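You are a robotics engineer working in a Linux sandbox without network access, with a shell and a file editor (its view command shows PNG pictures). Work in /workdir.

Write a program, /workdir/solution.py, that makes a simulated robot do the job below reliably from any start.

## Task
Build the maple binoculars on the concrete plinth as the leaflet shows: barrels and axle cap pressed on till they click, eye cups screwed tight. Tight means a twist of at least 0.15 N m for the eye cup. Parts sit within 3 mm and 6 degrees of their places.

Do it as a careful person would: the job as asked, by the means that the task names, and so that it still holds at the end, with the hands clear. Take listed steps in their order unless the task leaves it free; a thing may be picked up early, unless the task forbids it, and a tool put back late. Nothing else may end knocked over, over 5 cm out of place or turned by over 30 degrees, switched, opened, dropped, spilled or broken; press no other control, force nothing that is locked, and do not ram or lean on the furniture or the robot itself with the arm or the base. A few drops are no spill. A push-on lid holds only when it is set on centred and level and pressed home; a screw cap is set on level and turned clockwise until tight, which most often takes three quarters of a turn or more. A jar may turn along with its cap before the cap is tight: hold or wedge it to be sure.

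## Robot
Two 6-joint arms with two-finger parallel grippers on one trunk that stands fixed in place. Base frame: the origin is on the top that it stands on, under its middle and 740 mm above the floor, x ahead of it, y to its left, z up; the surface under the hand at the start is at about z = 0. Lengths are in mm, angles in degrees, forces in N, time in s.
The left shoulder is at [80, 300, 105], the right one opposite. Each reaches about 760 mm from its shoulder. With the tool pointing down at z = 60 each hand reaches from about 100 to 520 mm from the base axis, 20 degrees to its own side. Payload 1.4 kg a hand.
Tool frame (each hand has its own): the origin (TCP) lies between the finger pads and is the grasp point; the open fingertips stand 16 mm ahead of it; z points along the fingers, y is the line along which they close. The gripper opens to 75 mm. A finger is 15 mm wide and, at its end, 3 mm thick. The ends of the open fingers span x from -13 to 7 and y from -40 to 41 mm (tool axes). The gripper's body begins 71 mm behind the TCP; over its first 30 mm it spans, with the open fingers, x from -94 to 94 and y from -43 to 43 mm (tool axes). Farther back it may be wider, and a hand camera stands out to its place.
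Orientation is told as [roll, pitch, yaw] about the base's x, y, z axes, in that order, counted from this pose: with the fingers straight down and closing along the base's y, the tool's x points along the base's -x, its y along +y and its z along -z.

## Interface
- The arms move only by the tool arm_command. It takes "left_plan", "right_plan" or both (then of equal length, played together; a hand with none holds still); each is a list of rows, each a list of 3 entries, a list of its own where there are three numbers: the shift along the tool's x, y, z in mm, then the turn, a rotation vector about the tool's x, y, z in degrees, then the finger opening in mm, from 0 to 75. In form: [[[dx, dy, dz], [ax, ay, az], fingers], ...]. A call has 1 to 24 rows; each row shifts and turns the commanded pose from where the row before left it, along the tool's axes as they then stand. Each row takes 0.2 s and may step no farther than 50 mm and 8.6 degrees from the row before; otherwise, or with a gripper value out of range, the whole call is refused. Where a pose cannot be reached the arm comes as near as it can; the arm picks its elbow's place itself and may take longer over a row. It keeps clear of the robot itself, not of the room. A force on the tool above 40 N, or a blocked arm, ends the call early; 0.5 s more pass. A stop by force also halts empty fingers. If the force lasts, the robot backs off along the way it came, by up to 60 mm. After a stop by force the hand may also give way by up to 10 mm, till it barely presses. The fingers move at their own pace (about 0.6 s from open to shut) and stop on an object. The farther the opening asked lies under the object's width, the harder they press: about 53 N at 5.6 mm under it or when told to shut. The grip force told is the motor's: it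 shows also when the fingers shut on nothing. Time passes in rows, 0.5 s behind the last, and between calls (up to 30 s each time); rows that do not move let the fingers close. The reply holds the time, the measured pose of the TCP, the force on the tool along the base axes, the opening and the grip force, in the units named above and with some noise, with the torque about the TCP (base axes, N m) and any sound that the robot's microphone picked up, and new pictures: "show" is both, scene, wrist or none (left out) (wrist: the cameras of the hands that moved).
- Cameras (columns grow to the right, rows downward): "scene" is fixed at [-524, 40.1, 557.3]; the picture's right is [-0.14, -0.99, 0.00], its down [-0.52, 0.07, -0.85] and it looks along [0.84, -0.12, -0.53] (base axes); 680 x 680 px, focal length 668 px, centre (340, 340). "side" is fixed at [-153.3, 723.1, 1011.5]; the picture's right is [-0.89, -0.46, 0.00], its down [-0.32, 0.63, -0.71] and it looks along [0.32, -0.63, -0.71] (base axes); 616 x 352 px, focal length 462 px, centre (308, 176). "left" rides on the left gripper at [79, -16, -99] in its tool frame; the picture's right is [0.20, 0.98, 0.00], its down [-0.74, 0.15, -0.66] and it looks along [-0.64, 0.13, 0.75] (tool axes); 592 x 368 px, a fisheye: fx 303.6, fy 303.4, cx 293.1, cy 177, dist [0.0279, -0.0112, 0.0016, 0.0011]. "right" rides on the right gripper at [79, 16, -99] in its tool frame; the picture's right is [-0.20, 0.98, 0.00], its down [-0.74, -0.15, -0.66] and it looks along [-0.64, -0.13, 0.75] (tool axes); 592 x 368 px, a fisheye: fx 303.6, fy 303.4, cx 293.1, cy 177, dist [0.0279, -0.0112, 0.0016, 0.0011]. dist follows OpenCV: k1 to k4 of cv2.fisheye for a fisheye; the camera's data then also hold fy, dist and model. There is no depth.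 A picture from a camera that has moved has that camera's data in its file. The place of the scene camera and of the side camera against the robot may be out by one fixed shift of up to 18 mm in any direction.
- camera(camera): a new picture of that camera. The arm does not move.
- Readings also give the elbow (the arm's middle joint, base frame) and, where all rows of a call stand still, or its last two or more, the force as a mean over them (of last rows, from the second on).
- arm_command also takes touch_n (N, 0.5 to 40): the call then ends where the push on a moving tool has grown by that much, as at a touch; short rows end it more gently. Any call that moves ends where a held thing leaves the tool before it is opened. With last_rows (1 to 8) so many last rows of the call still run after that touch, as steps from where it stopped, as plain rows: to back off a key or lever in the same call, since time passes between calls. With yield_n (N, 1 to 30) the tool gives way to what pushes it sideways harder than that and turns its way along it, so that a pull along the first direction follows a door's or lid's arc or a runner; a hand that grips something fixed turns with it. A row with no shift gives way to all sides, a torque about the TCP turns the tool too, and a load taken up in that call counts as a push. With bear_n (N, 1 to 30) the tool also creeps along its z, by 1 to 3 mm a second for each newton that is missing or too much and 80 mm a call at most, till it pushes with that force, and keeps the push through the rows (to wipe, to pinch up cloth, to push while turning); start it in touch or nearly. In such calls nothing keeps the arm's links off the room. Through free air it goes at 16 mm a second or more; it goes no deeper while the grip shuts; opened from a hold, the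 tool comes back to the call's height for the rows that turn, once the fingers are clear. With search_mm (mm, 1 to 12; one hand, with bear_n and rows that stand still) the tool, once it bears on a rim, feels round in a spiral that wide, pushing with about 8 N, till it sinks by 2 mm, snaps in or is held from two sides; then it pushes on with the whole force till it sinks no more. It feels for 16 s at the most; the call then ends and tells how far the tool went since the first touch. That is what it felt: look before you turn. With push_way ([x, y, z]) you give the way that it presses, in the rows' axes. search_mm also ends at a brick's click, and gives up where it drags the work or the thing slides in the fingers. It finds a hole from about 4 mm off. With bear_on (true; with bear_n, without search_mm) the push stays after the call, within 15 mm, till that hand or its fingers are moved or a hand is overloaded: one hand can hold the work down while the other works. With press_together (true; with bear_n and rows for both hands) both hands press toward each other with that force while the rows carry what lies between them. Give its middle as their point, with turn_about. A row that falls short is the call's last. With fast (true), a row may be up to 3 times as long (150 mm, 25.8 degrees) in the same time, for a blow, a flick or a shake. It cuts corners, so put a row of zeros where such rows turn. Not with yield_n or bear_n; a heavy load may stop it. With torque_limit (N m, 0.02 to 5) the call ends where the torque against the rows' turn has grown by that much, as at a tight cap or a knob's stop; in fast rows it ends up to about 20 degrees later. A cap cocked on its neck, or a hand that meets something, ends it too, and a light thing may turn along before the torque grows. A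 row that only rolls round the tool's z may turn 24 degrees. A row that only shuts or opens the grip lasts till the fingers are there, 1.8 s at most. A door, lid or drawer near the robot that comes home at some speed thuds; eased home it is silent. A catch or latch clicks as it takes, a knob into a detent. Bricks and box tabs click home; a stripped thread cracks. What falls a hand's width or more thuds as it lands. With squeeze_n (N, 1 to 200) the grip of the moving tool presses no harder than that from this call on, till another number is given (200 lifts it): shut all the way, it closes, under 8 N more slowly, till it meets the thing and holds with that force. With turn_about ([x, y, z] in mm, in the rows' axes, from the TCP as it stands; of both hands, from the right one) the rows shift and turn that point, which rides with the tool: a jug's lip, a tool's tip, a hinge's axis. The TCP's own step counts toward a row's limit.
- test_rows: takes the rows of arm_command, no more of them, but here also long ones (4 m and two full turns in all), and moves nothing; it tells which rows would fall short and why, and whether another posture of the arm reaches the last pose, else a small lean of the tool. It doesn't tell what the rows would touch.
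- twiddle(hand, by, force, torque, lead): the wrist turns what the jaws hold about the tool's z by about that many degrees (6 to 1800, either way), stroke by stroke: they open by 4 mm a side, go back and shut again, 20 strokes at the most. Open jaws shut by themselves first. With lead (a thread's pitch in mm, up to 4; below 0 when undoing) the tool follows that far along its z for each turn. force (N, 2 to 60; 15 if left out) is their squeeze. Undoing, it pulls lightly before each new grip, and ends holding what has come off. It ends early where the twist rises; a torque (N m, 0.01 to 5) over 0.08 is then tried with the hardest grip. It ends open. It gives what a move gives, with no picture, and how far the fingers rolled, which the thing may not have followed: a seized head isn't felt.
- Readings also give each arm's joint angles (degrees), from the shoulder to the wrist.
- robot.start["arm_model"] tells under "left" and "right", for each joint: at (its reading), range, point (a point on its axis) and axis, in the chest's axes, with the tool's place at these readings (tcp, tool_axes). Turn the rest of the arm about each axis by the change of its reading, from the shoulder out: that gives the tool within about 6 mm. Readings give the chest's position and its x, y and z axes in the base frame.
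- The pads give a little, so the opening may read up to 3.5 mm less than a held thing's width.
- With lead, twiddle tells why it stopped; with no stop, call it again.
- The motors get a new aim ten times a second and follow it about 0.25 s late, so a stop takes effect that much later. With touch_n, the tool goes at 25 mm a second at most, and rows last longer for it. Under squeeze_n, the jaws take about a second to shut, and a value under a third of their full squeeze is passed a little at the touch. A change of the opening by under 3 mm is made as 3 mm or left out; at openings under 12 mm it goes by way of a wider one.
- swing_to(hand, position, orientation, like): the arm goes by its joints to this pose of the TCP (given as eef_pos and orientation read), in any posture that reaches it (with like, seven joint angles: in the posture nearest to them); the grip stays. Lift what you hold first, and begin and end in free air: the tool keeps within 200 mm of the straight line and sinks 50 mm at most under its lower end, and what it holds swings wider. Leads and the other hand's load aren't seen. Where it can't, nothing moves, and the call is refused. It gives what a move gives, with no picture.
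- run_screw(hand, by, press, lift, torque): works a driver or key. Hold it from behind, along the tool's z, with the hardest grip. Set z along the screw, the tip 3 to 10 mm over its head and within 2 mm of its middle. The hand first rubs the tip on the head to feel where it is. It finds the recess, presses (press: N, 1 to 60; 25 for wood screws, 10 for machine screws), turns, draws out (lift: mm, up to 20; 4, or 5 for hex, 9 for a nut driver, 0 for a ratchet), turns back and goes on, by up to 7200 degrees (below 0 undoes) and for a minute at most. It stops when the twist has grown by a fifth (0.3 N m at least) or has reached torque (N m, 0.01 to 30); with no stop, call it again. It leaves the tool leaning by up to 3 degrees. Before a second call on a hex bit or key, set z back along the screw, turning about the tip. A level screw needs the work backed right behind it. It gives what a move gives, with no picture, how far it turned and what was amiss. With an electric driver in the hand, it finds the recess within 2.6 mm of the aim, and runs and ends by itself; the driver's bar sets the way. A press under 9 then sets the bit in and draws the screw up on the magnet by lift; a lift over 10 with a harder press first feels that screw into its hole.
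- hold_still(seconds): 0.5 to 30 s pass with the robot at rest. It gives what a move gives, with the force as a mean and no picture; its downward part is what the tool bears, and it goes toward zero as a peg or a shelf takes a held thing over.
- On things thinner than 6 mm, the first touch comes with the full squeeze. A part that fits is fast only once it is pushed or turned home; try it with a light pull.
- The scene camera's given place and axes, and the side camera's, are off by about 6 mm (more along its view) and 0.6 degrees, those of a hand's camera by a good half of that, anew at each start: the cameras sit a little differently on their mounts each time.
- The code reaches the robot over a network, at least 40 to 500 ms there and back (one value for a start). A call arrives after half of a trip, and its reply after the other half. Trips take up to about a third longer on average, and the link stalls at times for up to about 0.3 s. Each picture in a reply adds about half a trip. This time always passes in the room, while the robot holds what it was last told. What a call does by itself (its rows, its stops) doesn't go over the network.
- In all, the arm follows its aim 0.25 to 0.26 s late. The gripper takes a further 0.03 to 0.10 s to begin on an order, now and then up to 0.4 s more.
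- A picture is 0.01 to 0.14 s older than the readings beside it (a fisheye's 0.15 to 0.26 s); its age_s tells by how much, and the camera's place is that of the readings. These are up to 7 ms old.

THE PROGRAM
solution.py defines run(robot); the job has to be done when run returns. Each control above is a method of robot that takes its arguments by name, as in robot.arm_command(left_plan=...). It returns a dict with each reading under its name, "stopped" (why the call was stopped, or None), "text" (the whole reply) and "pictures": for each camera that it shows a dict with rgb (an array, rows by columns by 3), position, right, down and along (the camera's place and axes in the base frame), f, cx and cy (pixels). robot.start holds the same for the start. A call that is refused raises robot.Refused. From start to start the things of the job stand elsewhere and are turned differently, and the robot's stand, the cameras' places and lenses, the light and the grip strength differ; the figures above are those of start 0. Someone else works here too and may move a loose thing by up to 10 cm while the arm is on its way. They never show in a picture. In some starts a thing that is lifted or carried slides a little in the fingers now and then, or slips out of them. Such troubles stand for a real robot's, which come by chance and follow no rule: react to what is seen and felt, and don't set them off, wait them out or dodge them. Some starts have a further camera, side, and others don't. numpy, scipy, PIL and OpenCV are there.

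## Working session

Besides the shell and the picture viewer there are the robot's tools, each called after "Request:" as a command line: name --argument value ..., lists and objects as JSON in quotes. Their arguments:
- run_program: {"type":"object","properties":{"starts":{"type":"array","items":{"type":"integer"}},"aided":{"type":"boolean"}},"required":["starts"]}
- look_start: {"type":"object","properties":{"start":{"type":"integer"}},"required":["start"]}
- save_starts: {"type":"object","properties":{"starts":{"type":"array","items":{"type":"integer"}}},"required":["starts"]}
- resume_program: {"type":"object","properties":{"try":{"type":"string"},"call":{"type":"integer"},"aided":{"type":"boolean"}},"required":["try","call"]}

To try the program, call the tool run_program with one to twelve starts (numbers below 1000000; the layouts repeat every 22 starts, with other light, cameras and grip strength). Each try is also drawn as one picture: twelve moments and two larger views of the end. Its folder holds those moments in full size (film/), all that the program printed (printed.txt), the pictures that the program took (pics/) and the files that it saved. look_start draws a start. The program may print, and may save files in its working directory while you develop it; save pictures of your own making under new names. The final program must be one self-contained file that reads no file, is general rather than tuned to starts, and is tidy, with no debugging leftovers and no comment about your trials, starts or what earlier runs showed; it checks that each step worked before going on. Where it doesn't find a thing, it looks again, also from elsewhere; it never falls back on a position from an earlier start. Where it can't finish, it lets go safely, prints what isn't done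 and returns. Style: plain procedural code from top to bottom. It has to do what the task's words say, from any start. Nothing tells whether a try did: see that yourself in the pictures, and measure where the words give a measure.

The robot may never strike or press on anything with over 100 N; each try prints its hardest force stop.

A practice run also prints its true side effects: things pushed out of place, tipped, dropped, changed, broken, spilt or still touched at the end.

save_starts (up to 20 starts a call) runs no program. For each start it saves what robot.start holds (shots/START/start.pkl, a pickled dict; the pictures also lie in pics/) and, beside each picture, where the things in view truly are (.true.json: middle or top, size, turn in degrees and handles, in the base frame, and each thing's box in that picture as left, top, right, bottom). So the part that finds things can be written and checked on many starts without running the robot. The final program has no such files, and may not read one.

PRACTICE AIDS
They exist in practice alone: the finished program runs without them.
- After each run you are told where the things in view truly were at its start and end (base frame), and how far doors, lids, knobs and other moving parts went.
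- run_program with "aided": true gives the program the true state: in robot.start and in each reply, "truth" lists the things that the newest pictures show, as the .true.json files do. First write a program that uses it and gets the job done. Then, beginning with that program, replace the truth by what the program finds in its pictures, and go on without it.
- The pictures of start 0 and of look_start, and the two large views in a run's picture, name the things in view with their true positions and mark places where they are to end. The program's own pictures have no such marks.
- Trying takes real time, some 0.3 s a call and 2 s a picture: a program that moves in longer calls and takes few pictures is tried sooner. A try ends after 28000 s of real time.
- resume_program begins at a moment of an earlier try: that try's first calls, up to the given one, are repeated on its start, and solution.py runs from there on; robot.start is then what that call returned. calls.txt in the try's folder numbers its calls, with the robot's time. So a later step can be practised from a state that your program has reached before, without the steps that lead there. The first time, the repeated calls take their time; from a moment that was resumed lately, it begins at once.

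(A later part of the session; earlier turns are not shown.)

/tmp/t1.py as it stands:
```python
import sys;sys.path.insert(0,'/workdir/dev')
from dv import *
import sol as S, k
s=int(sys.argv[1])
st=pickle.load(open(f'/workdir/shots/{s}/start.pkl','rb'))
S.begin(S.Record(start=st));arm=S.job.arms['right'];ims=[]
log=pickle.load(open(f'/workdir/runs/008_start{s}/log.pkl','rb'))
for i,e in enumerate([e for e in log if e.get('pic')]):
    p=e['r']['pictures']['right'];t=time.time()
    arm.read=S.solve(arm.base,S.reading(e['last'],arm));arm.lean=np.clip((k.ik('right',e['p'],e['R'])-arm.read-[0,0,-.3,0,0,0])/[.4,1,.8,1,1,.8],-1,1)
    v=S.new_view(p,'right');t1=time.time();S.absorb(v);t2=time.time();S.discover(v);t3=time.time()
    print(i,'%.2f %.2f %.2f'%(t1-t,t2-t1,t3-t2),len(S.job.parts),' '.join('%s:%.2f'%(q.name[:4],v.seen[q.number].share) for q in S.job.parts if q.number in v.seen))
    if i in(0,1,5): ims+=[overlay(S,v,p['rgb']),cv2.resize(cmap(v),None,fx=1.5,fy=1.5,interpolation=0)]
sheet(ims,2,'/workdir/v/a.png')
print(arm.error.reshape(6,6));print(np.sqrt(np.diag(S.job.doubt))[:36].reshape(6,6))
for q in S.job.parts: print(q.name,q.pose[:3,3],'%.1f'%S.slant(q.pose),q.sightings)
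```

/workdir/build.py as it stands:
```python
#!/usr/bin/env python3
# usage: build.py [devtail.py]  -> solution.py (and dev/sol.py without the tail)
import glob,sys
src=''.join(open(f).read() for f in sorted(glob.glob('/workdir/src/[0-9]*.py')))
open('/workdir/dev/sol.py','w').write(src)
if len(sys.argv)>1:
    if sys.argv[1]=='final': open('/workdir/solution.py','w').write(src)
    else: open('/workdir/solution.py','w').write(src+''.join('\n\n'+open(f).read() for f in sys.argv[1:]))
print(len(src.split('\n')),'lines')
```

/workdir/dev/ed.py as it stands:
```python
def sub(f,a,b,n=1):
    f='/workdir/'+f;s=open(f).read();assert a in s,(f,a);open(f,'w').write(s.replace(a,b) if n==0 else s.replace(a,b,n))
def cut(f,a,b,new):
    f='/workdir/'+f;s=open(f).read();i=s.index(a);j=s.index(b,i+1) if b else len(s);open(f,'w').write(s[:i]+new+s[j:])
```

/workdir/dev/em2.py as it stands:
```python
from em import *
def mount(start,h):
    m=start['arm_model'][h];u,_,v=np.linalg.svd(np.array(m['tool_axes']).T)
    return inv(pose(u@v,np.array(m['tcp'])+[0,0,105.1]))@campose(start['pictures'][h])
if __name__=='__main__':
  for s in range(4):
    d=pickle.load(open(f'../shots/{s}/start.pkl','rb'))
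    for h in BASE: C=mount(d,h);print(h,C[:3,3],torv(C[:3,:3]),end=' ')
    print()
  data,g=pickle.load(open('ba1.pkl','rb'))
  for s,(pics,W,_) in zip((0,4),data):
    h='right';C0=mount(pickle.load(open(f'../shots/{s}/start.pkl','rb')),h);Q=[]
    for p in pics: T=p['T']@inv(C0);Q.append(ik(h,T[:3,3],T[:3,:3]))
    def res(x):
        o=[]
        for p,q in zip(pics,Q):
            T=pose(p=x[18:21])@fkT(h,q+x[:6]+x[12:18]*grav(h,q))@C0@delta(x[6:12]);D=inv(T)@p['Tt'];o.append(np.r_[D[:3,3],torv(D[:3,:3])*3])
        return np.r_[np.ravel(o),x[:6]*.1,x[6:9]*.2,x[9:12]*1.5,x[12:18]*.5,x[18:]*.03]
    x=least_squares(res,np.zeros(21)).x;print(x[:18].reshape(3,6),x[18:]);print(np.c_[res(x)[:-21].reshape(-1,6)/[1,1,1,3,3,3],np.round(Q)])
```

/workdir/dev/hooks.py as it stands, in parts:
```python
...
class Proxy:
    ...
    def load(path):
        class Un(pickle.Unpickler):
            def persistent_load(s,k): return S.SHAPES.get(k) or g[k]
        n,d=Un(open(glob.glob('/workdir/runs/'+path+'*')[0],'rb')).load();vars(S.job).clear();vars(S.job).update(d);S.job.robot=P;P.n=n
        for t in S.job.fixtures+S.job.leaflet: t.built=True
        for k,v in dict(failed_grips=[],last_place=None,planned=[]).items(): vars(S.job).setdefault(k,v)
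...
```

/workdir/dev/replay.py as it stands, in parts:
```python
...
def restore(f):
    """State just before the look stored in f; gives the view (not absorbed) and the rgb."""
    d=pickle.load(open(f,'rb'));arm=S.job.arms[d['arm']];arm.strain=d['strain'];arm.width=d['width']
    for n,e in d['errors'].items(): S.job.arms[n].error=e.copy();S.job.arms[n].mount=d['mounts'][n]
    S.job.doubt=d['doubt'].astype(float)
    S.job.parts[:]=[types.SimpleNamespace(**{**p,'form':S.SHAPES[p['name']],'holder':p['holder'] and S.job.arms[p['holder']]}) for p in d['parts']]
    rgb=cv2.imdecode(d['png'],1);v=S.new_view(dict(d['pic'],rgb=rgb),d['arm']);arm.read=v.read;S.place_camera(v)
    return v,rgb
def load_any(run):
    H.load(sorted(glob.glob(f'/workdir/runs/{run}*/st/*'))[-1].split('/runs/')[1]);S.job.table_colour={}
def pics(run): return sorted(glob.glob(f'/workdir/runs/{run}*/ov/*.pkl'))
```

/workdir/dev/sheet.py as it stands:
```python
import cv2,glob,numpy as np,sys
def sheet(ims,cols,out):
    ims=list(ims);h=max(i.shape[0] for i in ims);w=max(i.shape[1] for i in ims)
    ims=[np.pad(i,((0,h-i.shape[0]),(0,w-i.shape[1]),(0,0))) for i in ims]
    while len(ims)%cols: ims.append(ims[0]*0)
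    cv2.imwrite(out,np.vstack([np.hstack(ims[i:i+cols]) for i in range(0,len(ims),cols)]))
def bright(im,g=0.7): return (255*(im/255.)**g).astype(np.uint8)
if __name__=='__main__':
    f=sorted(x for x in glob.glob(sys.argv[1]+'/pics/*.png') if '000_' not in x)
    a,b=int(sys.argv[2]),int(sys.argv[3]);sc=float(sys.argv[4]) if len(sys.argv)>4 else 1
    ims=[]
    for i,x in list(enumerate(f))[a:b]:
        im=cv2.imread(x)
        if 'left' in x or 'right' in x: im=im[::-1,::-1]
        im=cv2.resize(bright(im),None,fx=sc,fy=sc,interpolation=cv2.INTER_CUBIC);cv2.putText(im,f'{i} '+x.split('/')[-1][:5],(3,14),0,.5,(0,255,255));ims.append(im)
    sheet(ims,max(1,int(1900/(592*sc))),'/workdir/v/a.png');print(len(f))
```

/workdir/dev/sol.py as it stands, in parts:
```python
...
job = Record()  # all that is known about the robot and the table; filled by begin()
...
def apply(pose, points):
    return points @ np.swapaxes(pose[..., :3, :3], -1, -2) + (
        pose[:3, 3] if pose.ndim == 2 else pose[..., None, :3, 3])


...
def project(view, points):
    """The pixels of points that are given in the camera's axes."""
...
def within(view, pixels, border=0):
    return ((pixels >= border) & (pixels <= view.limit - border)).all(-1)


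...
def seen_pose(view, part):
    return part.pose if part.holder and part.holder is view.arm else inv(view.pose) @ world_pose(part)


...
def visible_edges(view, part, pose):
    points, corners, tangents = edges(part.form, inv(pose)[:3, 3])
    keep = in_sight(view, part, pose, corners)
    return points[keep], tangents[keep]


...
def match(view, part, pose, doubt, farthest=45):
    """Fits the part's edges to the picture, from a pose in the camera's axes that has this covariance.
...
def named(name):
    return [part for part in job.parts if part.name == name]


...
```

```bash
cd /workdir; cat dev/hooks.py dev/t1.py dev/t3.py dev/t_collect.py dev/zm.py dev/replay.py
```

```text
"""Development hooks: wraps functions of the solution's namespace for logging. Not part of the final program."""
import sys,pickle,time,json,os,traceback;sys.path.insert(0,'/workdir/dev')
from dv import *
import types,builtins
class NS:
    def __init__(s,g): s.__dict__=g
def out(*a): print(*a,file=open('log.txt','a'))
class Proxy:
    def __init__(s,robot): s._r=robot;s.start=robot.start;s.n=0;s.pics=0;s.clock=robot.start.get('clock',0);s.last=robot.start;s.rgb=None;s.notes=[];s.truth=None
    def __getattr__(s,name):
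        f=getattr(s._r,name)
        if name=='Refused': return f
        def call(**kw):
            s.n+=1
            try: r=f(**kw)
            except Exception as e: out('   #%d %s REFUSED %s'%(s.n,name,e));s.notes.append('#%d refused %s'%(s.n,str(e)[:80]));raise
            pickle.dump((s.n,name,kw,{k:v for k,v in r.items() if k!='pictures'}),open('log.pkl','ab'))
            if 'clock' in r: s.clock=r['clock'];s.last=r
            if name=='camera': s.pics+=1;s.pic=list(r['pictures'].values())[0];s.rgb=s.pic['rgb'];s.truth=r.get('truth')
            ex=[l for l in r['text'].split('\n') if l and not l.startswith(('left_','right_','clock','chest','right joints','left joints','picture','Picture','truth'))]
            if name not in('camera',) and (ex or r['stopped']):
                t='#%d %s %s'%(s.n,r['stopped'] or '',' | '.join(ex)[:300]);out('   !!',t)
                if 'leant' in t or r['stopped']: s.notes.append(t[:120])
            return r
        return call
SKIP=('robot',)
def install(g,robot,save=True,trace=()):
    S=NS(g);P=Proxy(robot);t0=time.time();H=types.SimpleNamespace(S=S,P=P,tag='',looks=0,verbose=True,out=out,depth=0)
    def say(*a): out('[%d]'%P.n+' '*H.depth,*a)
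    H.say=say
    def snap(name):
        d={k:v for k,v in vars(S.job).items() if k not in SKIP}
        forms={id(v):k for k,v in list(S.SHAPES.items())+[(k,v) for k,v in g.items() if isinstance(v,types.SimpleNamespace) and hasattr(v,'layers')]}
        class Pk(pickle.Pickler):
            def persistent_id(s,o): return forms.get(id(o))
        os.makedirs('st',exist_ok=True);Pk(open(f'st/{P.n:04d}_{name}.pkl','wb')).dump((P.n,d))
    H.snap=snap
    def load(path):
        class Un(pickle.Unpickler):
            def persistent_load(s,k): return S.SHAPES.get(k) or g[k]
        n,d=Un(open(glob.glob('/workdir/runs/'+path+'*')[0],'rb')).load();vars(S.job).clear();vars(S.job).update(d);S.job.robot=P;P.n=n
        for t in S.job.fixtures+S.job.leaflet: t.built=True
        for k,v in dict(failed_grips=[],last_place=None,planned=[]).items(): vars(S.job).setdefault(k,v)
    H.load=load
    look=g['look']
    def look2(arm,*a,**k):
        H.looks+=1
        if save:
            pre=dict(arm=arm.name,strain=arm.strain,width=arm.width,errors={n:a_.error.copy() for n,a_ in S.job.arms.items()},doubt=S.job.doubt.astype(np.float32),call=P.n+1,
                     parts=[{**vars(p),'form':None,'holder':p.holder and p.holder.name} for p in S.job.parts],mounts={n:a_.mount for n,a_ in S.job.arms.items()})
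        h=S.held_by(arm);hp=h and h.pose
        v=look(arm,*a,**k)
        if save:
            os.makedirs('ov',exist_ok=True);pre['pic']={k:x for k,x in P.pic.items() if k!='rgb'};pre['png']=cv2.imencode('.png',P.rgb)[1];pre['truth']=P.truth
            pickle.dump(pre,open('ov/%04d.pkl'%P.n,'wb'))
            im=overlay(S,v,P.rgb,1.5);cv2.putText(im,'%d %s %s'%(P.n,arm.name,H.tag),(3,14),0,.5,(0,255,255));cv2.imwrite('ov/%04d.jpg'%P.n,im,[1,90])
        t=''
        if h:
            M=np.kron(np.eye(2),S.mount(arm)[:3,:3]);t='HELD lost'
            if h.number in v.seen: t='HELD %d%% step %s'%(100*v.seen[h.number].share,M@v.seen[h.number].step)+(' SLID' if S.norm(S.gap(hp,h.pose))>1e-9 else '')
        if H.verbose: say('look',arm.name[0],len(S.job.parts),t,' '.join('%s%d:%.0f'%(q.name.split()[-1][:3],q.number,100*v.seen[q.number].share) for q in S.job.parts if q.number in v.seen and (q.built or q.number==0 or S.norm(v.seen[q.number].pose[:3,3])<200)))
        return v
    g['look']=look2
    def parts():
        for q in sorted(S.job.parts,key=lambda q:q.name): w=S.world_pose(q);out('   ',q.number,q.name,w[:3,3],'slant %.1f'%S.slant(w),'yaw %.0f'%S.heading(w[:,2 if S.slant(w)>45 else 0]),'built'*q.built)
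    H.parts=parts
    def wrap(name,before=None,after=None,snapshot=False):
        if name not in g: return
        f=g[name]
        def w(*a,**k):
            if snapshot: snap(name)
            if before: say(name,before(*a,**k))
            H.depth+=1
            try: r=f(*a,**k)
            finally: H.depth-=1
            if after: say(name,'->',after(r,*a,**k))
            return r
        g[name]=w
    H.wrap=wrap
    def rel(arm):
        p=S.held_by(arm);st=getattr(H,'step',None)
        if not p or not st: return ''
        pl,d=S.seat(st);e=S.gap(pl,S.world_pose(p));w=S.world_pose(p);A=cam_axes(arm,pl)
        return 'al/ac %s over-top %.1f over-seat %.1f tilt %s yaw %.1f F %s w %.1f'%(A@e[:2],e[2]-d,e[2],A@w[:2,2]/S.DEG,S.off_seat(p,st)[3],P.last[arm.name+'_force'],arm.width)
    def cam_axes(arm,pl):
        u=S.unit((pl-S.tool_pose(arm)@S.mount(arm))[:2,3]);return np.array([u,[-u[1],u[0]]])
    H.rel=rel
    def st(arm,step,*a,**k): H.step=step;H.tag=step.name;return step.name
    def pk(grip):
        arm,part=grip.arm,grip.part;H.tag='pick '+part.name;H.step=None;T=part.pose@grip.tool
        return '%s %s%d at %s slant %.0f w %.0f cost %.1f tilt %.0f q %s -> %s slant %.0f q %s'%(arm.name,part.name,part.number,part.pose[:2,3].round(),S.slant(part.pose),grip.width,grip.cost,-np.arcsin(T[2,0])/S.DEG,S.solve(S.true_base(arm),T).round(),grip.goal[:3,3].round(),S.slant(grip.goal),S.solve(S.true_base(arm),grip.goal@grip.tool).round())
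    wrap('pick',pk,lambda r,grip:'width %.1f in hand off plan %s'%(grip.arm.width,S.gap(S.inv(grip.tool),S.in_hand(grip.part))),True)
    wrap('move_nearer',lambda step,part:part.name,lambda r,step,part:'%s slant %.1f'%(part.pose[:3,3],S.slant(part.pose)),True)
    wrap('carry_out',lambda step:'=== %d %s cpu %.0f real %.0f'%(step.number,step.name,time.process_time(),time.time()-t0),lambda r,step:'PLACED %s %s slant %.1f'%(step.name,S.off_seat(step.part,step),S.slant(step.part.pose)) if r else '',True)
    wrap('label_sign',None,lambda r,v:'%.1f'%r)
    wrap('screw_tight',lambda p:'',None,True);wrap('best_stroke',None,lambda r,p:'%s tilt %d yaws %s cost %.1f'%(r.arm.name,r.tilt,r.yaws[[0,-1]],r.cost))
    wrap('turn_through',None,lambda r,arm,p:'felt %s w %.1f grip %s'%(np.array(r),arm.width,P.last[arm.name+'_grip_force']))
    wrap('search',lambda *a,**k:str(S.lacking()));wrap('set_aside',lambda a:'',None,True);wrap('survey',None,lambda r:(H.parts(),'')[1])
    def print2(*a): say('PRINT',*a);builtins.print(P.n,*a)
    g['print']=print2
    wrap('put_on',st,None,True)
    wrap('engage',st,lambda r,arm,*a,**k:rel(arm),True)
    wrap('line_up',None,lambda r,arm,step,spin,o:'PECK want %s got %s yaw %.2f %.2f'%(*[cam_axes(arm,S.seat(step)[0])@S.seat(step)[0][:2,:2]@x[:2] for x in(o,r)],o[3],r[3]))
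    for n in('dip','slide_home','press_home'): wrap(n,None,lambda r,arm,*a,**k:rel(arm))
    f_settle=g['settle']
    def settle(arm,point,goal,weights,*a,**k):
        n=P.n;m0=S.gap(S.tool_pose(arm)@point,goal);r=f_settle(arm,point,goal,weights,*a,**k)
        say('settle %d steps'%(P.n-n),m0,'->',S.gap(S.tool_pose(arm)@point,goal),'%.1f'%r);return r
    g['settle']=settle
    f_inch=g['inch']
    def inch(arm,change,*a,**k):
        q=arm.read.copy();kk=arm.kick.copy();r=f_inch(arm,change,*a,**k)
        pickle.dump((P.n,H.tag,q,kk,change,arm.read-q,arm.lag.copy()),open('inch.pkl','ab'));return r
    g['inch']=inch
    f_amend=g['amend']
    def amend(arm,now,goal,weights):
        q=arm.read.copy();f_amend(arm,now,goal,weights)
        if H.verbose>1: say('  amend',S.gap(now,goal),'%.1f'%S.norm(weights@S.gap(now,goal)),'dq',arm.read-q)
    g['amend']=amend;H.step=None
    def finish():
        builtins.print('calls',P.n,'looks',H.looks,'real %.0f cpu %.0f'%(time.time()-t0,time.process_time()),P.notes[:8])
    H.finish=finish
    return H
_run=run
def run(robot):
    import sys,time;sys.path.insert(0,'/workdir/dev');import hooks
    H=hooks.install(globals(),robot)
    try: _run(H.P)
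    except Exception: hooks.out(hooks.traceback.format_exc());print(hooks.traceback.format_exc()[-160:])
    H.snap('end');H.finish()
def run(robot):
    import sys,time;sys.path.insert(0,'/workdir/dev');import hooks
    H=hooks.install(globals(),robot);H.load('025_start1/st/0307_engage');arm=job.arms['right'];step=job.steps[4];H.step=step
    part=held_by(arm);spin=turn(2,heading((inv(seat(step)[0])@world_pose(part))[:,0]))
    try:
        line_up(arm,step,spin,np.array([-0.3,0,8,0]))
        dip(arm,8);look(arm);H.say(H.rel(arm))
        joints=posture(arm);rest=rest_aim(arm,joints)+friction(arm,joints)*(JOINTS==1)
        for f in (3,6,10,14,18,22,26,30):
            r=command(arm,[rest+strain_for(arm,joints,f)]*3);H.say(f,H.rel(arm),[k for k in r if not k.startswith(('left','right'))])
            if f in(14,30): look(arm);H.say(H.rel(arm))
        relax(arm);look(arm);H.say(H.rel(arm))
        set_fingers(arm,30);look(arm)
    except Exception: hooks.out(hooks.traceback.format_exc())
    H.finish()
def run(robot):
    import sys,time;sys.path.insert(0,'/workdir/dev');import hooks
    H=hooks.install(globals(),robot);begin(H.P)
    try:
        survey();H.snap('survey')
        arm=job.arms['right'];take_over(arm);done=set()
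        for part in sorted(job.parts,key=lambda p:abs(norm(p.pose[:2,3]-arm.base[:2,3])-330)):
            if part.name in done or norm(part.pose[:2,3]-arm.base[:2,3])>520: continue
            done.add(part.name);H.tag=part.name;mid=apply(part.pose,part.form.middle);az=heading(mid-arm.base[:3,3])
            for yaw,tilt,d in ((-55,20,150),(-55,0,115),(0,-20,120),(0,25,110),(55,0,115),(55,25,150)):
                d+=part.form.size*.8
                for extra in (0,20,45):
                    T=pointing(az+yaw,tilt);C=T@mount(arm)
                    T[:3,3]=mid-C[:3,3]-C[:3,:3]@unit(np.array([0,-.2,1]))*(d+extra)
                    q=solve(true_base(arm),T)
                    if slack(arm,q)>3 and clearance(arm,q[None],75)[0]>8:
                        try: travel(arm,q);look(arm);break
                        except Trouble: pass
    except Exception: hooks.out(hooks.traceback.format_exc());print(hooks.traceback.format_exc()[-160:])
    H.snap('end');H.finish()
import sys;sys.path.insert(0,'/workdir/dev')
from dv import *
def raw(run,n): return cv2.imdecode(pickle.load(open(f'/workdir/runs/{run}/ov/{n:04d}.pkl','rb'))['png'],1)[...,::-1]
def zm(items,crop=(200,40,420,200),sc=3.5,cols=2,name='a',both=True):
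    ims=[]
    for run,n in items:
        run=glob.glob('/workdir/runs/'+run+'*')[0].split('/')[-1]
        im=bright(np.ascontiguousarray(raw(run,n)))[::-1,::-1]
        im=cv2.resize(np.ascontiguousarray(im[crop[1]:crop[3],crop[0]:crop[2]]),None,fx=sc,fy=sc,interpolation=cv2.INTER_CUBIC);cv2.putText(im,f'{run} {n}',(3,14),0,.5,(0,255,255));ims.append(im)
        if both:
            o=cv2.imread(f'/workdir/runs/{run}/ov/{n:04d}.jpg');c=[int(v*1.5) for v in crop];ims.append(cv2.resize(o[c[1]:c[3],c[0]:c[2]],im.shape[1::-1],interpolation=cv2.INTER_CUBIC))
    sheet(ims,cols,f'/workdir/v/{name}.png')
exec(open('/tmp/off.py').read())
from dv import *
import types
def restore(f):
    """State just before the look stored in f; gives the view (not absorbed) and the rgb."""
    d=pickle.load(open(f,'rb'));arm=S.job.arms[d['arm']];arm.strain=d['strain'];arm.width=d['width']
    for n,e in d['errors'].items(): S.job.arms[n].error=e.copy();S.job.arms[n].mount=d['mounts'][n]
    S.job.doubt=d['doubt'].astype(float)
    S.job.parts[:]=[types.SimpleNamespace(**{**p,'form':S.SHAPES[p['name']],'holder':p['holder'] and S.job.arms[p['holder']]}) for p in d['parts']]
    rgb=cv2.imdecode(d['png'],1);v=S.new_view(dict(d['pic'],rgb=rgb),d['arm']);arm.read=v.read;S.place_camera(v)
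    return v,rgb
def load_any(run):
    H.load(sorted(glob.glob(f'/workdir/runs/{run}*/st/*'))[-1].split('/runs/')[1]);S.job.table_colour={}
def pics(run): return sorted(glob.glob(f'/workdir/runs/{run}*/ov/*.pkl'))
```

```bash
cd /workdir; cat /tmp/off.py; cat dev/dv.py; cat dev/ba4.py | head -80; for r in 5 11 14; do echo == $r; grep -c look runs/027_start$r/log.txt; ls runs/027_start$r/ov/*.pkl | wc -l; done
```

```text
import numpy as np,cv2;import sys,os,time;sys.path.insert(0,'/workdir/dev');os.makedirs('/tmp/w',exist_ok=True);os.chdir('/tmp/w')
import sol as S,hooks,types
H=hooks.install(vars(S),types.SimpleNamespace(start={}));hooks.out=print;H.out=print
import sys,pickle,time,json,glob;sys.path.insert(0,'/workdir/dev')
import numpy as np,cv2
from sheet import sheet,bright
np.set_printoptions(precision=2,suppress=True,linewidth=200)
def overlay(S,view,rgb,sc=1.5,crop=None,parts=None):
    im=cv2.resize(bright(rgb[...,::-1]),None,fx=sc,fy=sc,interpolation=cv2.INTER_CUBIC)
    for p in (parts or S.job.parts):
        if p.holder not in (None,view.arm) or not S.in_picture(view,p): continue
        A=S.seen_pose(view,p);P,_=S.visible_edges(view,p,A)
        for u in (S.project(view,S.apply(A,P))+.5)*sc-.5:
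            im[min(int(u[1]+.5),im.shape[0]-1),min(int(u[0]+.5),im.shape[1]-1)]=(0,255,255) if p.number in view.seen else (255,0,255)
    for c in cv2.findContours(view.hand,cv2.RETR_LIST,cv2.CHAIN_APPROX_SIMPLE)[0]: cv2.polylines(im,[(c*sc).astype(np.int32)],True,(255,128,0))
    if crop: im=im[int(crop[1]*sc):int(crop[3]*sc),int(crop[0]*sc):int(crop[2]*sc)]
    return np.ascontiguousarray(im[::-1,::-1])
PAL=np.array([(60,140,60),(150,150,150),(200,230,230),(110,190,240),(30,60,130),(0,0,255),(255,80,0),(0,220,255),(160,120,60),(0,0,0)],np.uint8)
def cmap(view): return np.ascontiguousarray(PAL[view.colours][::-1,::-1])
def things(s):
    th={}
    for f in sorted(glob.glob(f'/workdir/shots/{s%22}/pics/*.true.json')):
        for t in json.load(open(f))['things']: th[(t['name'],tuple(t['centre']))]=t
    return list(th.values())
def log(run):
    out=[];f=open(f'/workdir/runs/{run}/log.pkl','rb')
    try:
        while True: out.append(pickle.load(f))
    except EOFError: return out
def recs(f):
    out=[];f=open(f,'rb')
    try:
        while True: out.append(pickle.load(f))
    except EOFError: return out
def show(run,nums,cols=2,crop=None,sc=1,name='a'):
    ims=[]
    for n in nums:
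        im=cv2.imread(f'/workdir/runs/{run}/ov/{n:04d}.jpg')
        if crop: im=im[crop[1]:crop[3],crop[0]:crop[2]].copy();cv2.putText(im,str(n),(3,14),0,.5,(0,255,255))
        ims.append(cv2.resize(im,None,fx=sc,fy=sc,interpolation=cv2.INTER_CUBIC))
    sheet(ims,cols,f'/workdir/v/{name}.png')
from ba2 import *
from em2 import *
def autoflip(pics,W,M,mask):
    for n,x in W:
        if n=='prism housing':
            sc=[sum(m[5].sum() for p in pics for m in measure(p,p['Tt'],[(n,[x[0],x[1],x[2]+f])],M,mask,1.5)) for f in(0,180)]
            if sc[1]>sc[0]: x[2]+=180
if __name__=='__main__':
    _,g=pickle.load(open('ba1.pkl','rb'));M=models(g);data=[]
    for s in (9,18):
        pics=load(f'008_start{s}');W=world(s);mask=gmask(pics)
        for p in pics: p['Tt'],e,n=refine(p,coarse(p,W,M,mask),W,M,mask);p['e']=(e,n)
        autoflip(pics,W,M,mask);data.append((pics,W,mask))
    g=adjust(data,g,(3,2,2,1.5,1.5));print({k:round(float(v),1) for k,v in g.items()})
    for pics,W,_ in data:
        for p in pics: del p['L']
    pickle.dump((data,g),open('ba4.pkl','wb'))
== 5
64
64
== 11
62
62
== 14
85
85
```

```bash
cd /workdir; tail -70 runs/027_start14/log.txt | cut -c1-200
```

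```text
    8 focus ring [111.98  96.09  -0.01] slant 0.0 yaw -0 
    6 lens [388.35 173.88   0.04] slant 0.2 yaw 0 
    14 lens [ 206.68 -251.34   -0.03] slant 0.1 yaw 0 
    2 lens hood [ 347.55 -391.36   -0.09] slant 0.1 yaw 0 
    16 lens hood [ 181.22 -346.26    0.08] slant 0.1 yaw -0 
    4 long eyepiece [172.75  -6.09   0.18] slant 0.1 yaw 0 
    0 plinth [ 363.58 -208.62    0.03] slant 0.1 yaw -41 
    3 prism housing [ 478.2  -125.97   -0.18] slant 0.2 yaw 157 
    11 prism housing [ 590.46 -565.      0.11] slant 0.3 yaw -118 
    15 short eyepiece [ 657.84 -381.16    0.01] slant 0.2 yaw -0 
    10 yoke [ 466.2  -291.17    0.12] slant 0.5 yaw 43 
[73] survey -> 
[76] look r 18  pli0:73
[78] look r 18  pli0:77
[80] look r 18  pli0:86 bri1:77 eye4:79
[82] look r 18  
[84] look r 18  pli0:100
[87] look r 18  pli0:86
[89] look r 18  pli0:85
[91] look r 18  pli0:76
[93] look r 18  pli0:77
[95] look r 18  pli0:73
[98] look r 18  pli0:74 eye4:77 bar7:82 rin8:96
[100] look r 18  pli0:77 eye4:59 bar7:91 rin8:90
[102] look r 18  pli0:71 bri1:81 eye4:73 rin8:84
[104] look r 18  bri1:83 eye4:69 bar7:79
[106] look r 18  bri1:79 eye4:65 bar7:56
[108] look r 18  bri1:61 eye4:73 bar7:54
[111] look r 18  hoo2:54 yok10:100
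[113] look r 18  hoo2:70
[115] look r 18  pli0:81 hoo2:76
[118] look r 18  pli0:75 hoo2:58
[120] look r 18  pli0:74 hoo2:60
[122] look r 18  pli0:80 hoo2:62
[125] look r 18  hoo2:60 cup12:64 rin13:86
[127] look r 18  cup12:62 rin13:83
[129] look r 18  cup12:56 rin13:85
[131] look r 18  pli0:70 hoo2:64 cup12:67 rin13:81
[133] look r 18  pli0:70 hoo2:57 cup12:70
[137] look r 18  cup5:59 rin8:70
[139] look r 18  cup5:73 rin8:84
[141] look r 18  cup5:66 rin8:77
[144] look r 18  pli0:79 yok10:89
[146] look r 18  pli0:95 yok10:90
[148] look r 18  pli0:79 hoo2:60 yok10:90
[150] look r 18  pli0:82
[152] look r 18  pli0:75 rin13:93
[155] look r 18  hoo2:54 bar9:82 cup12:79 rin13:83 cap17:69
[157] look r 18  hoo2:70 rin13:82 cap17:54
[159] look r 18  cup12:52
[161] look r 18  pli0:80 hoo2:56 rin13:71
[163] look r 18  pli0:70 hoo2:60 cup12:69 rin13:78
[166] look r 18  pli0:74 bar7:92
[168] look r 18  bar7:92
[170] look r 18  pli0:83 bar7:81
[173] look r 18  pli0:80 bar7:63
[175] look r 18  bar7:57
[177] look r 18  bar7:68
[180] look r 18  pli0:85
[182] look r 18  pli0:80 hou3:76
[184] look r 18  pli0:98 hou3:81
[186] look r 18  pli0:84 hou3:84
[188] look r 18  pli0:99
[191] look r 18  pli0:78
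[193] look r 18  pli0:73 hoo16:65
[195] look r 18  len14:60 hoo16:75
[197] look r 18  pli0:80
[199] look r 18  pli0:82 hoo16:51
[202] look r 18  eye15:82 cap17:78
[205] look r 18  pli0:72 hou11:80 cap17:61
```

```bash
cd /workdir; ./build.py dev/t1.py; cat > dev/cu.py <<'EOF'
exec(open('/workdir/dev/replay.py').read())
def closeups(runs,name,maxd=230):
    out=[]
    for run in runs:
        load_any(run)
        for f in pics(run):
            d=pickle.load(open(f,'rb'))
            if not any(p['name']==name for p in d['parts']): continue
            v,rgb=restore(f)
            for p in S.named(name):
                if p.holder not in (None,v.arm): continue
                A=S.seen_pose(v,p);m=S.apply(A,p.form.middle)
                if S.norm(m)<maxd and S.within(v,S.project(v,m),20):
                    e,_=S.visible_edges(v,p,A)
                    out.append((S.norm(m),len(e),run,f,p.number))
    return out
def crop(run,f,num,size=330,ov=True):
    load_any(run);v,rgb=restore(f);p=[q for q in S.job.parts if q.number==num][0]
    A=S.seen_pose(v,p);fit=S.match(v,p,A,np.diag([2.,2,2,1,1,1])**2)
    if fit: A=fit.pose
    px=S.project(v,S.apply(A,p.form.skin));c=(px.min(0)+px.max(0))/2;h=np.ptp(px,axis=0).max()/2+8;sc=size/(2*h)
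    M=np.array([[-sc,0,size/2+sc*c[0]],[0,-sc,size/2+sc*c[1]]])
    im=cv2.warpAffine(bright(np.ascontiguousarray(rgb[...,::-1])),M,(size,size),flags=cv2.INTER_CUBIC)
    o=im.copy();P=S.visible_edges(v,p,A)[0]
    for u in S.project(v,S.apply(A,P))@M[:,:2].T+M[:,2]: cv2.circle(o,(int(u[0]*8),int(u[1]*8)),8,(0,255,255),-1,cv2.LINE_AA,3)
    cv2.putText(o,'%s %s %.0f%%'%(run[4:],f[-8:-4],100*fit.share if fit else 0),(3,14),0,.45,(0,255,255))
    return [im,o] if ov else [im]
if __name__=='__main__':
    ims=[]
    for name in sys.argv[2:]:
        c=closeups(['027_start5','027_start11','027_start14'],name)
        c.sort(key=lambda e:e[0]/min(e[1],np.percentile([x[1] for x in c],60)))
        for e in c[:int(sys.argv[1])]: ims+=crop(*e[2:])
    sheet(ims,4,'/workdir/v/a.png')
EOF
python3 dev/cu.py 4 "lens hood" lens
```

```text
2216 linesTraceback (most recent call last):
  File "/workdir/dev/cu.py", line 32, in <module>
    c.sort(key=lambda e:e[0]/min(e[1],np.percentile([x[1] for x in c],60)))
    ~~~~~~^^^^^^^^^^^^^^^^^^^^^^^^^^^^^^^^^^^^^^^^^^^^^^^^^^^^^^^^^^^^^^^^^
  File "/workdir/dev/cu.py", line 32, in <lambda>
    c.sort(key=lambda e:e[0]/min(e[1],np.percentile([x[1] for x in c],60)))
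                                      ~~~~~~~~~~~~~^^^^^^^^^^^^^^^^^^^^^^
    return _quantile_unchecked(
        a, q, axis, out, overwrite_input, method, keepdims, weights)
    return _ureduce(a,
                    func=_quantile_ureduce_func,
    ...<5 lines>...
                    overwrite_input=overwrite_input,
                    method=method)
    r = func(a, **kwargs)
    result = _quantile(arr,
                       quantiles=q,
    ...<2 lines>...
                       out=out,
                       weights=wgt)
    slices_having_nans = np.isnan(arr[-1, ...])
                                  ~~~^^^^^^^^^
IndexError: index -1 is out of bounds for axis 0 with size 0
```

View /workdir/v/a.png

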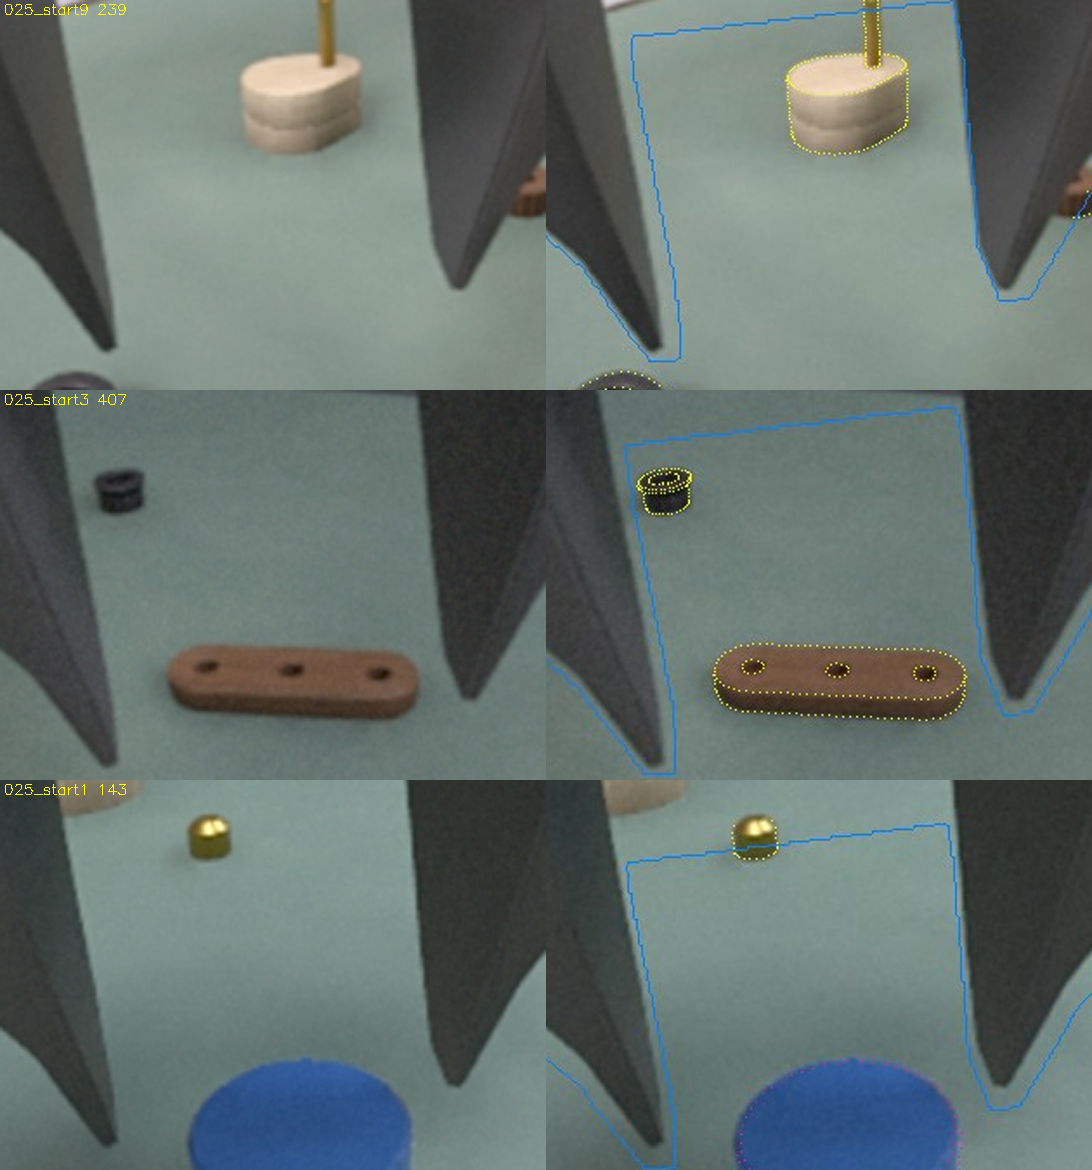

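```bash
cd /workdir; python3 - <<'EOF'
import sys;sys.path.insert(0,'dev')
from ed import *
s=open('dev/cu.py').read()
s=s.replace("c.sort(key=lambda e:e[0]/min(e[1],np.percentile([x[1] for x in c],60)))","top=np.percentile([x[1] for x in c],60);c.sort(key=lambda e:e[0]/max(1,min(e[1],top)))")
open('dev/cu.py','w').write(s)
EOF
time python3 dev/cu.py 4 "lens hood" lens
```

```text
real	0m9.649s
user	0m7.957s
sys	0m1.503s
```

View /workdir/v/a.png

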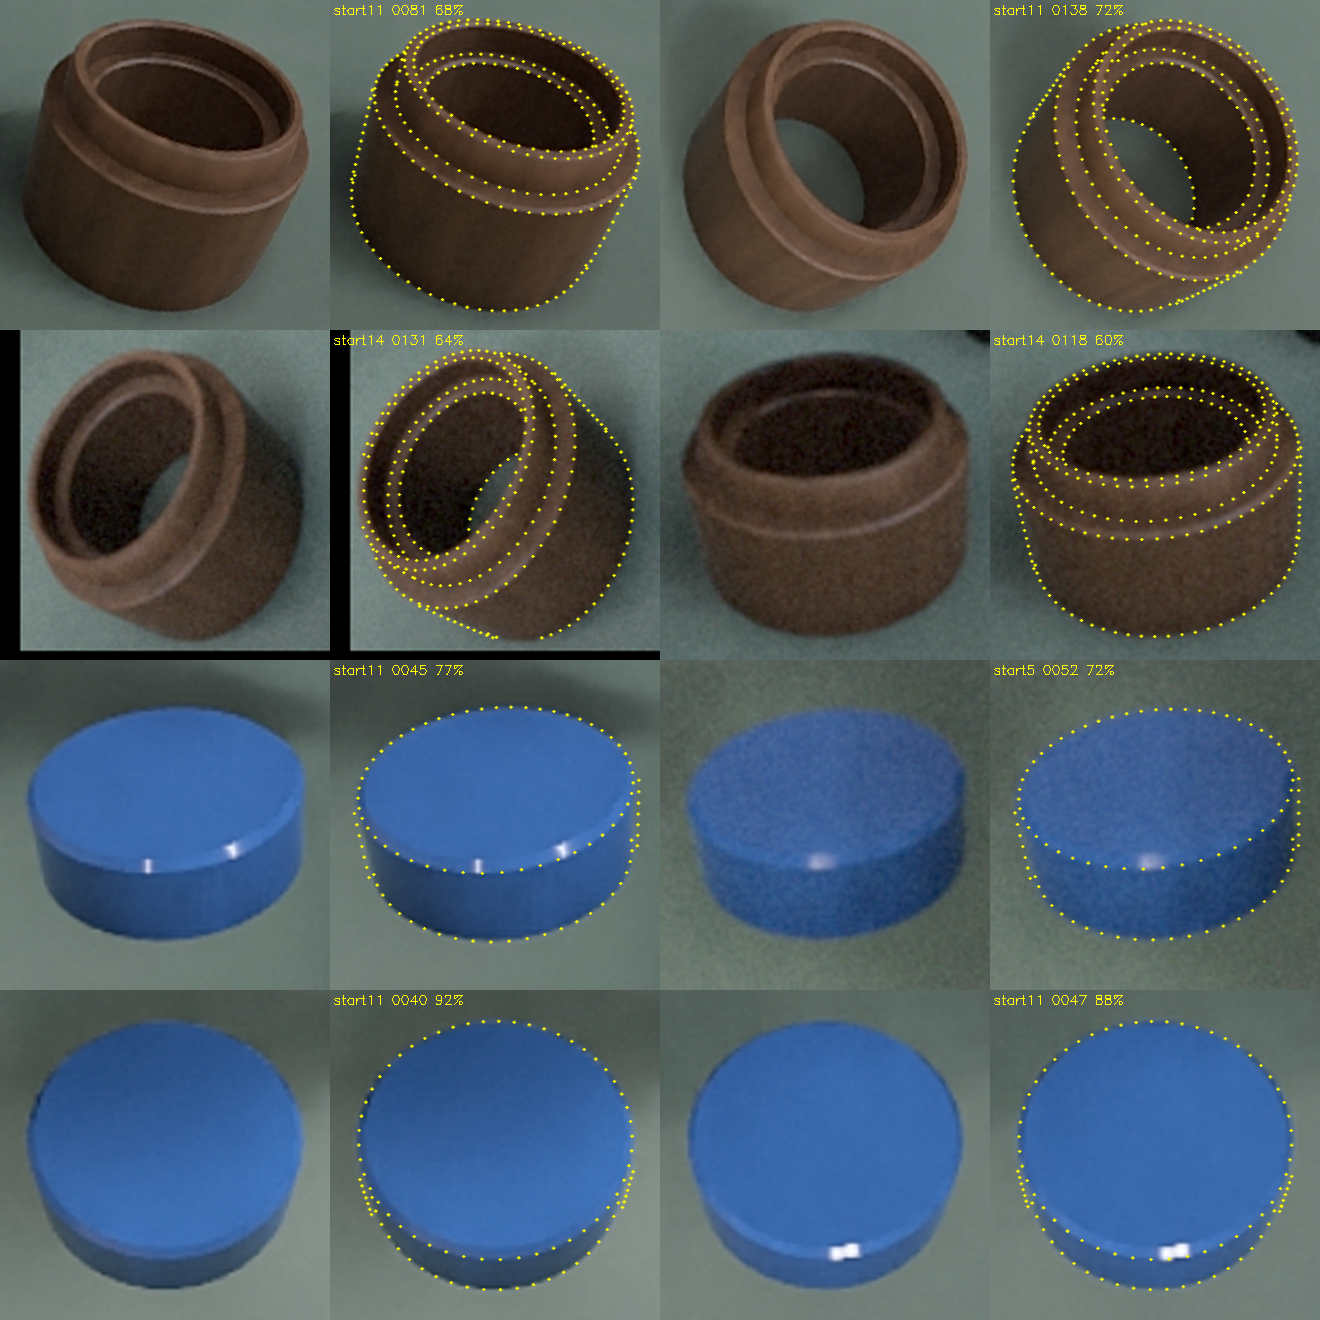

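```bash
cd /workdir; python3 dev/cu.py 2 plinth barrel bridge "prism housing"; cp v/a.png v/b.png; python3 dev/cu.py 2 yoke "focus ring" "dioptre ring" "axle cap" "long eyepiece" "eye cup"
```

```text
(no output)
```

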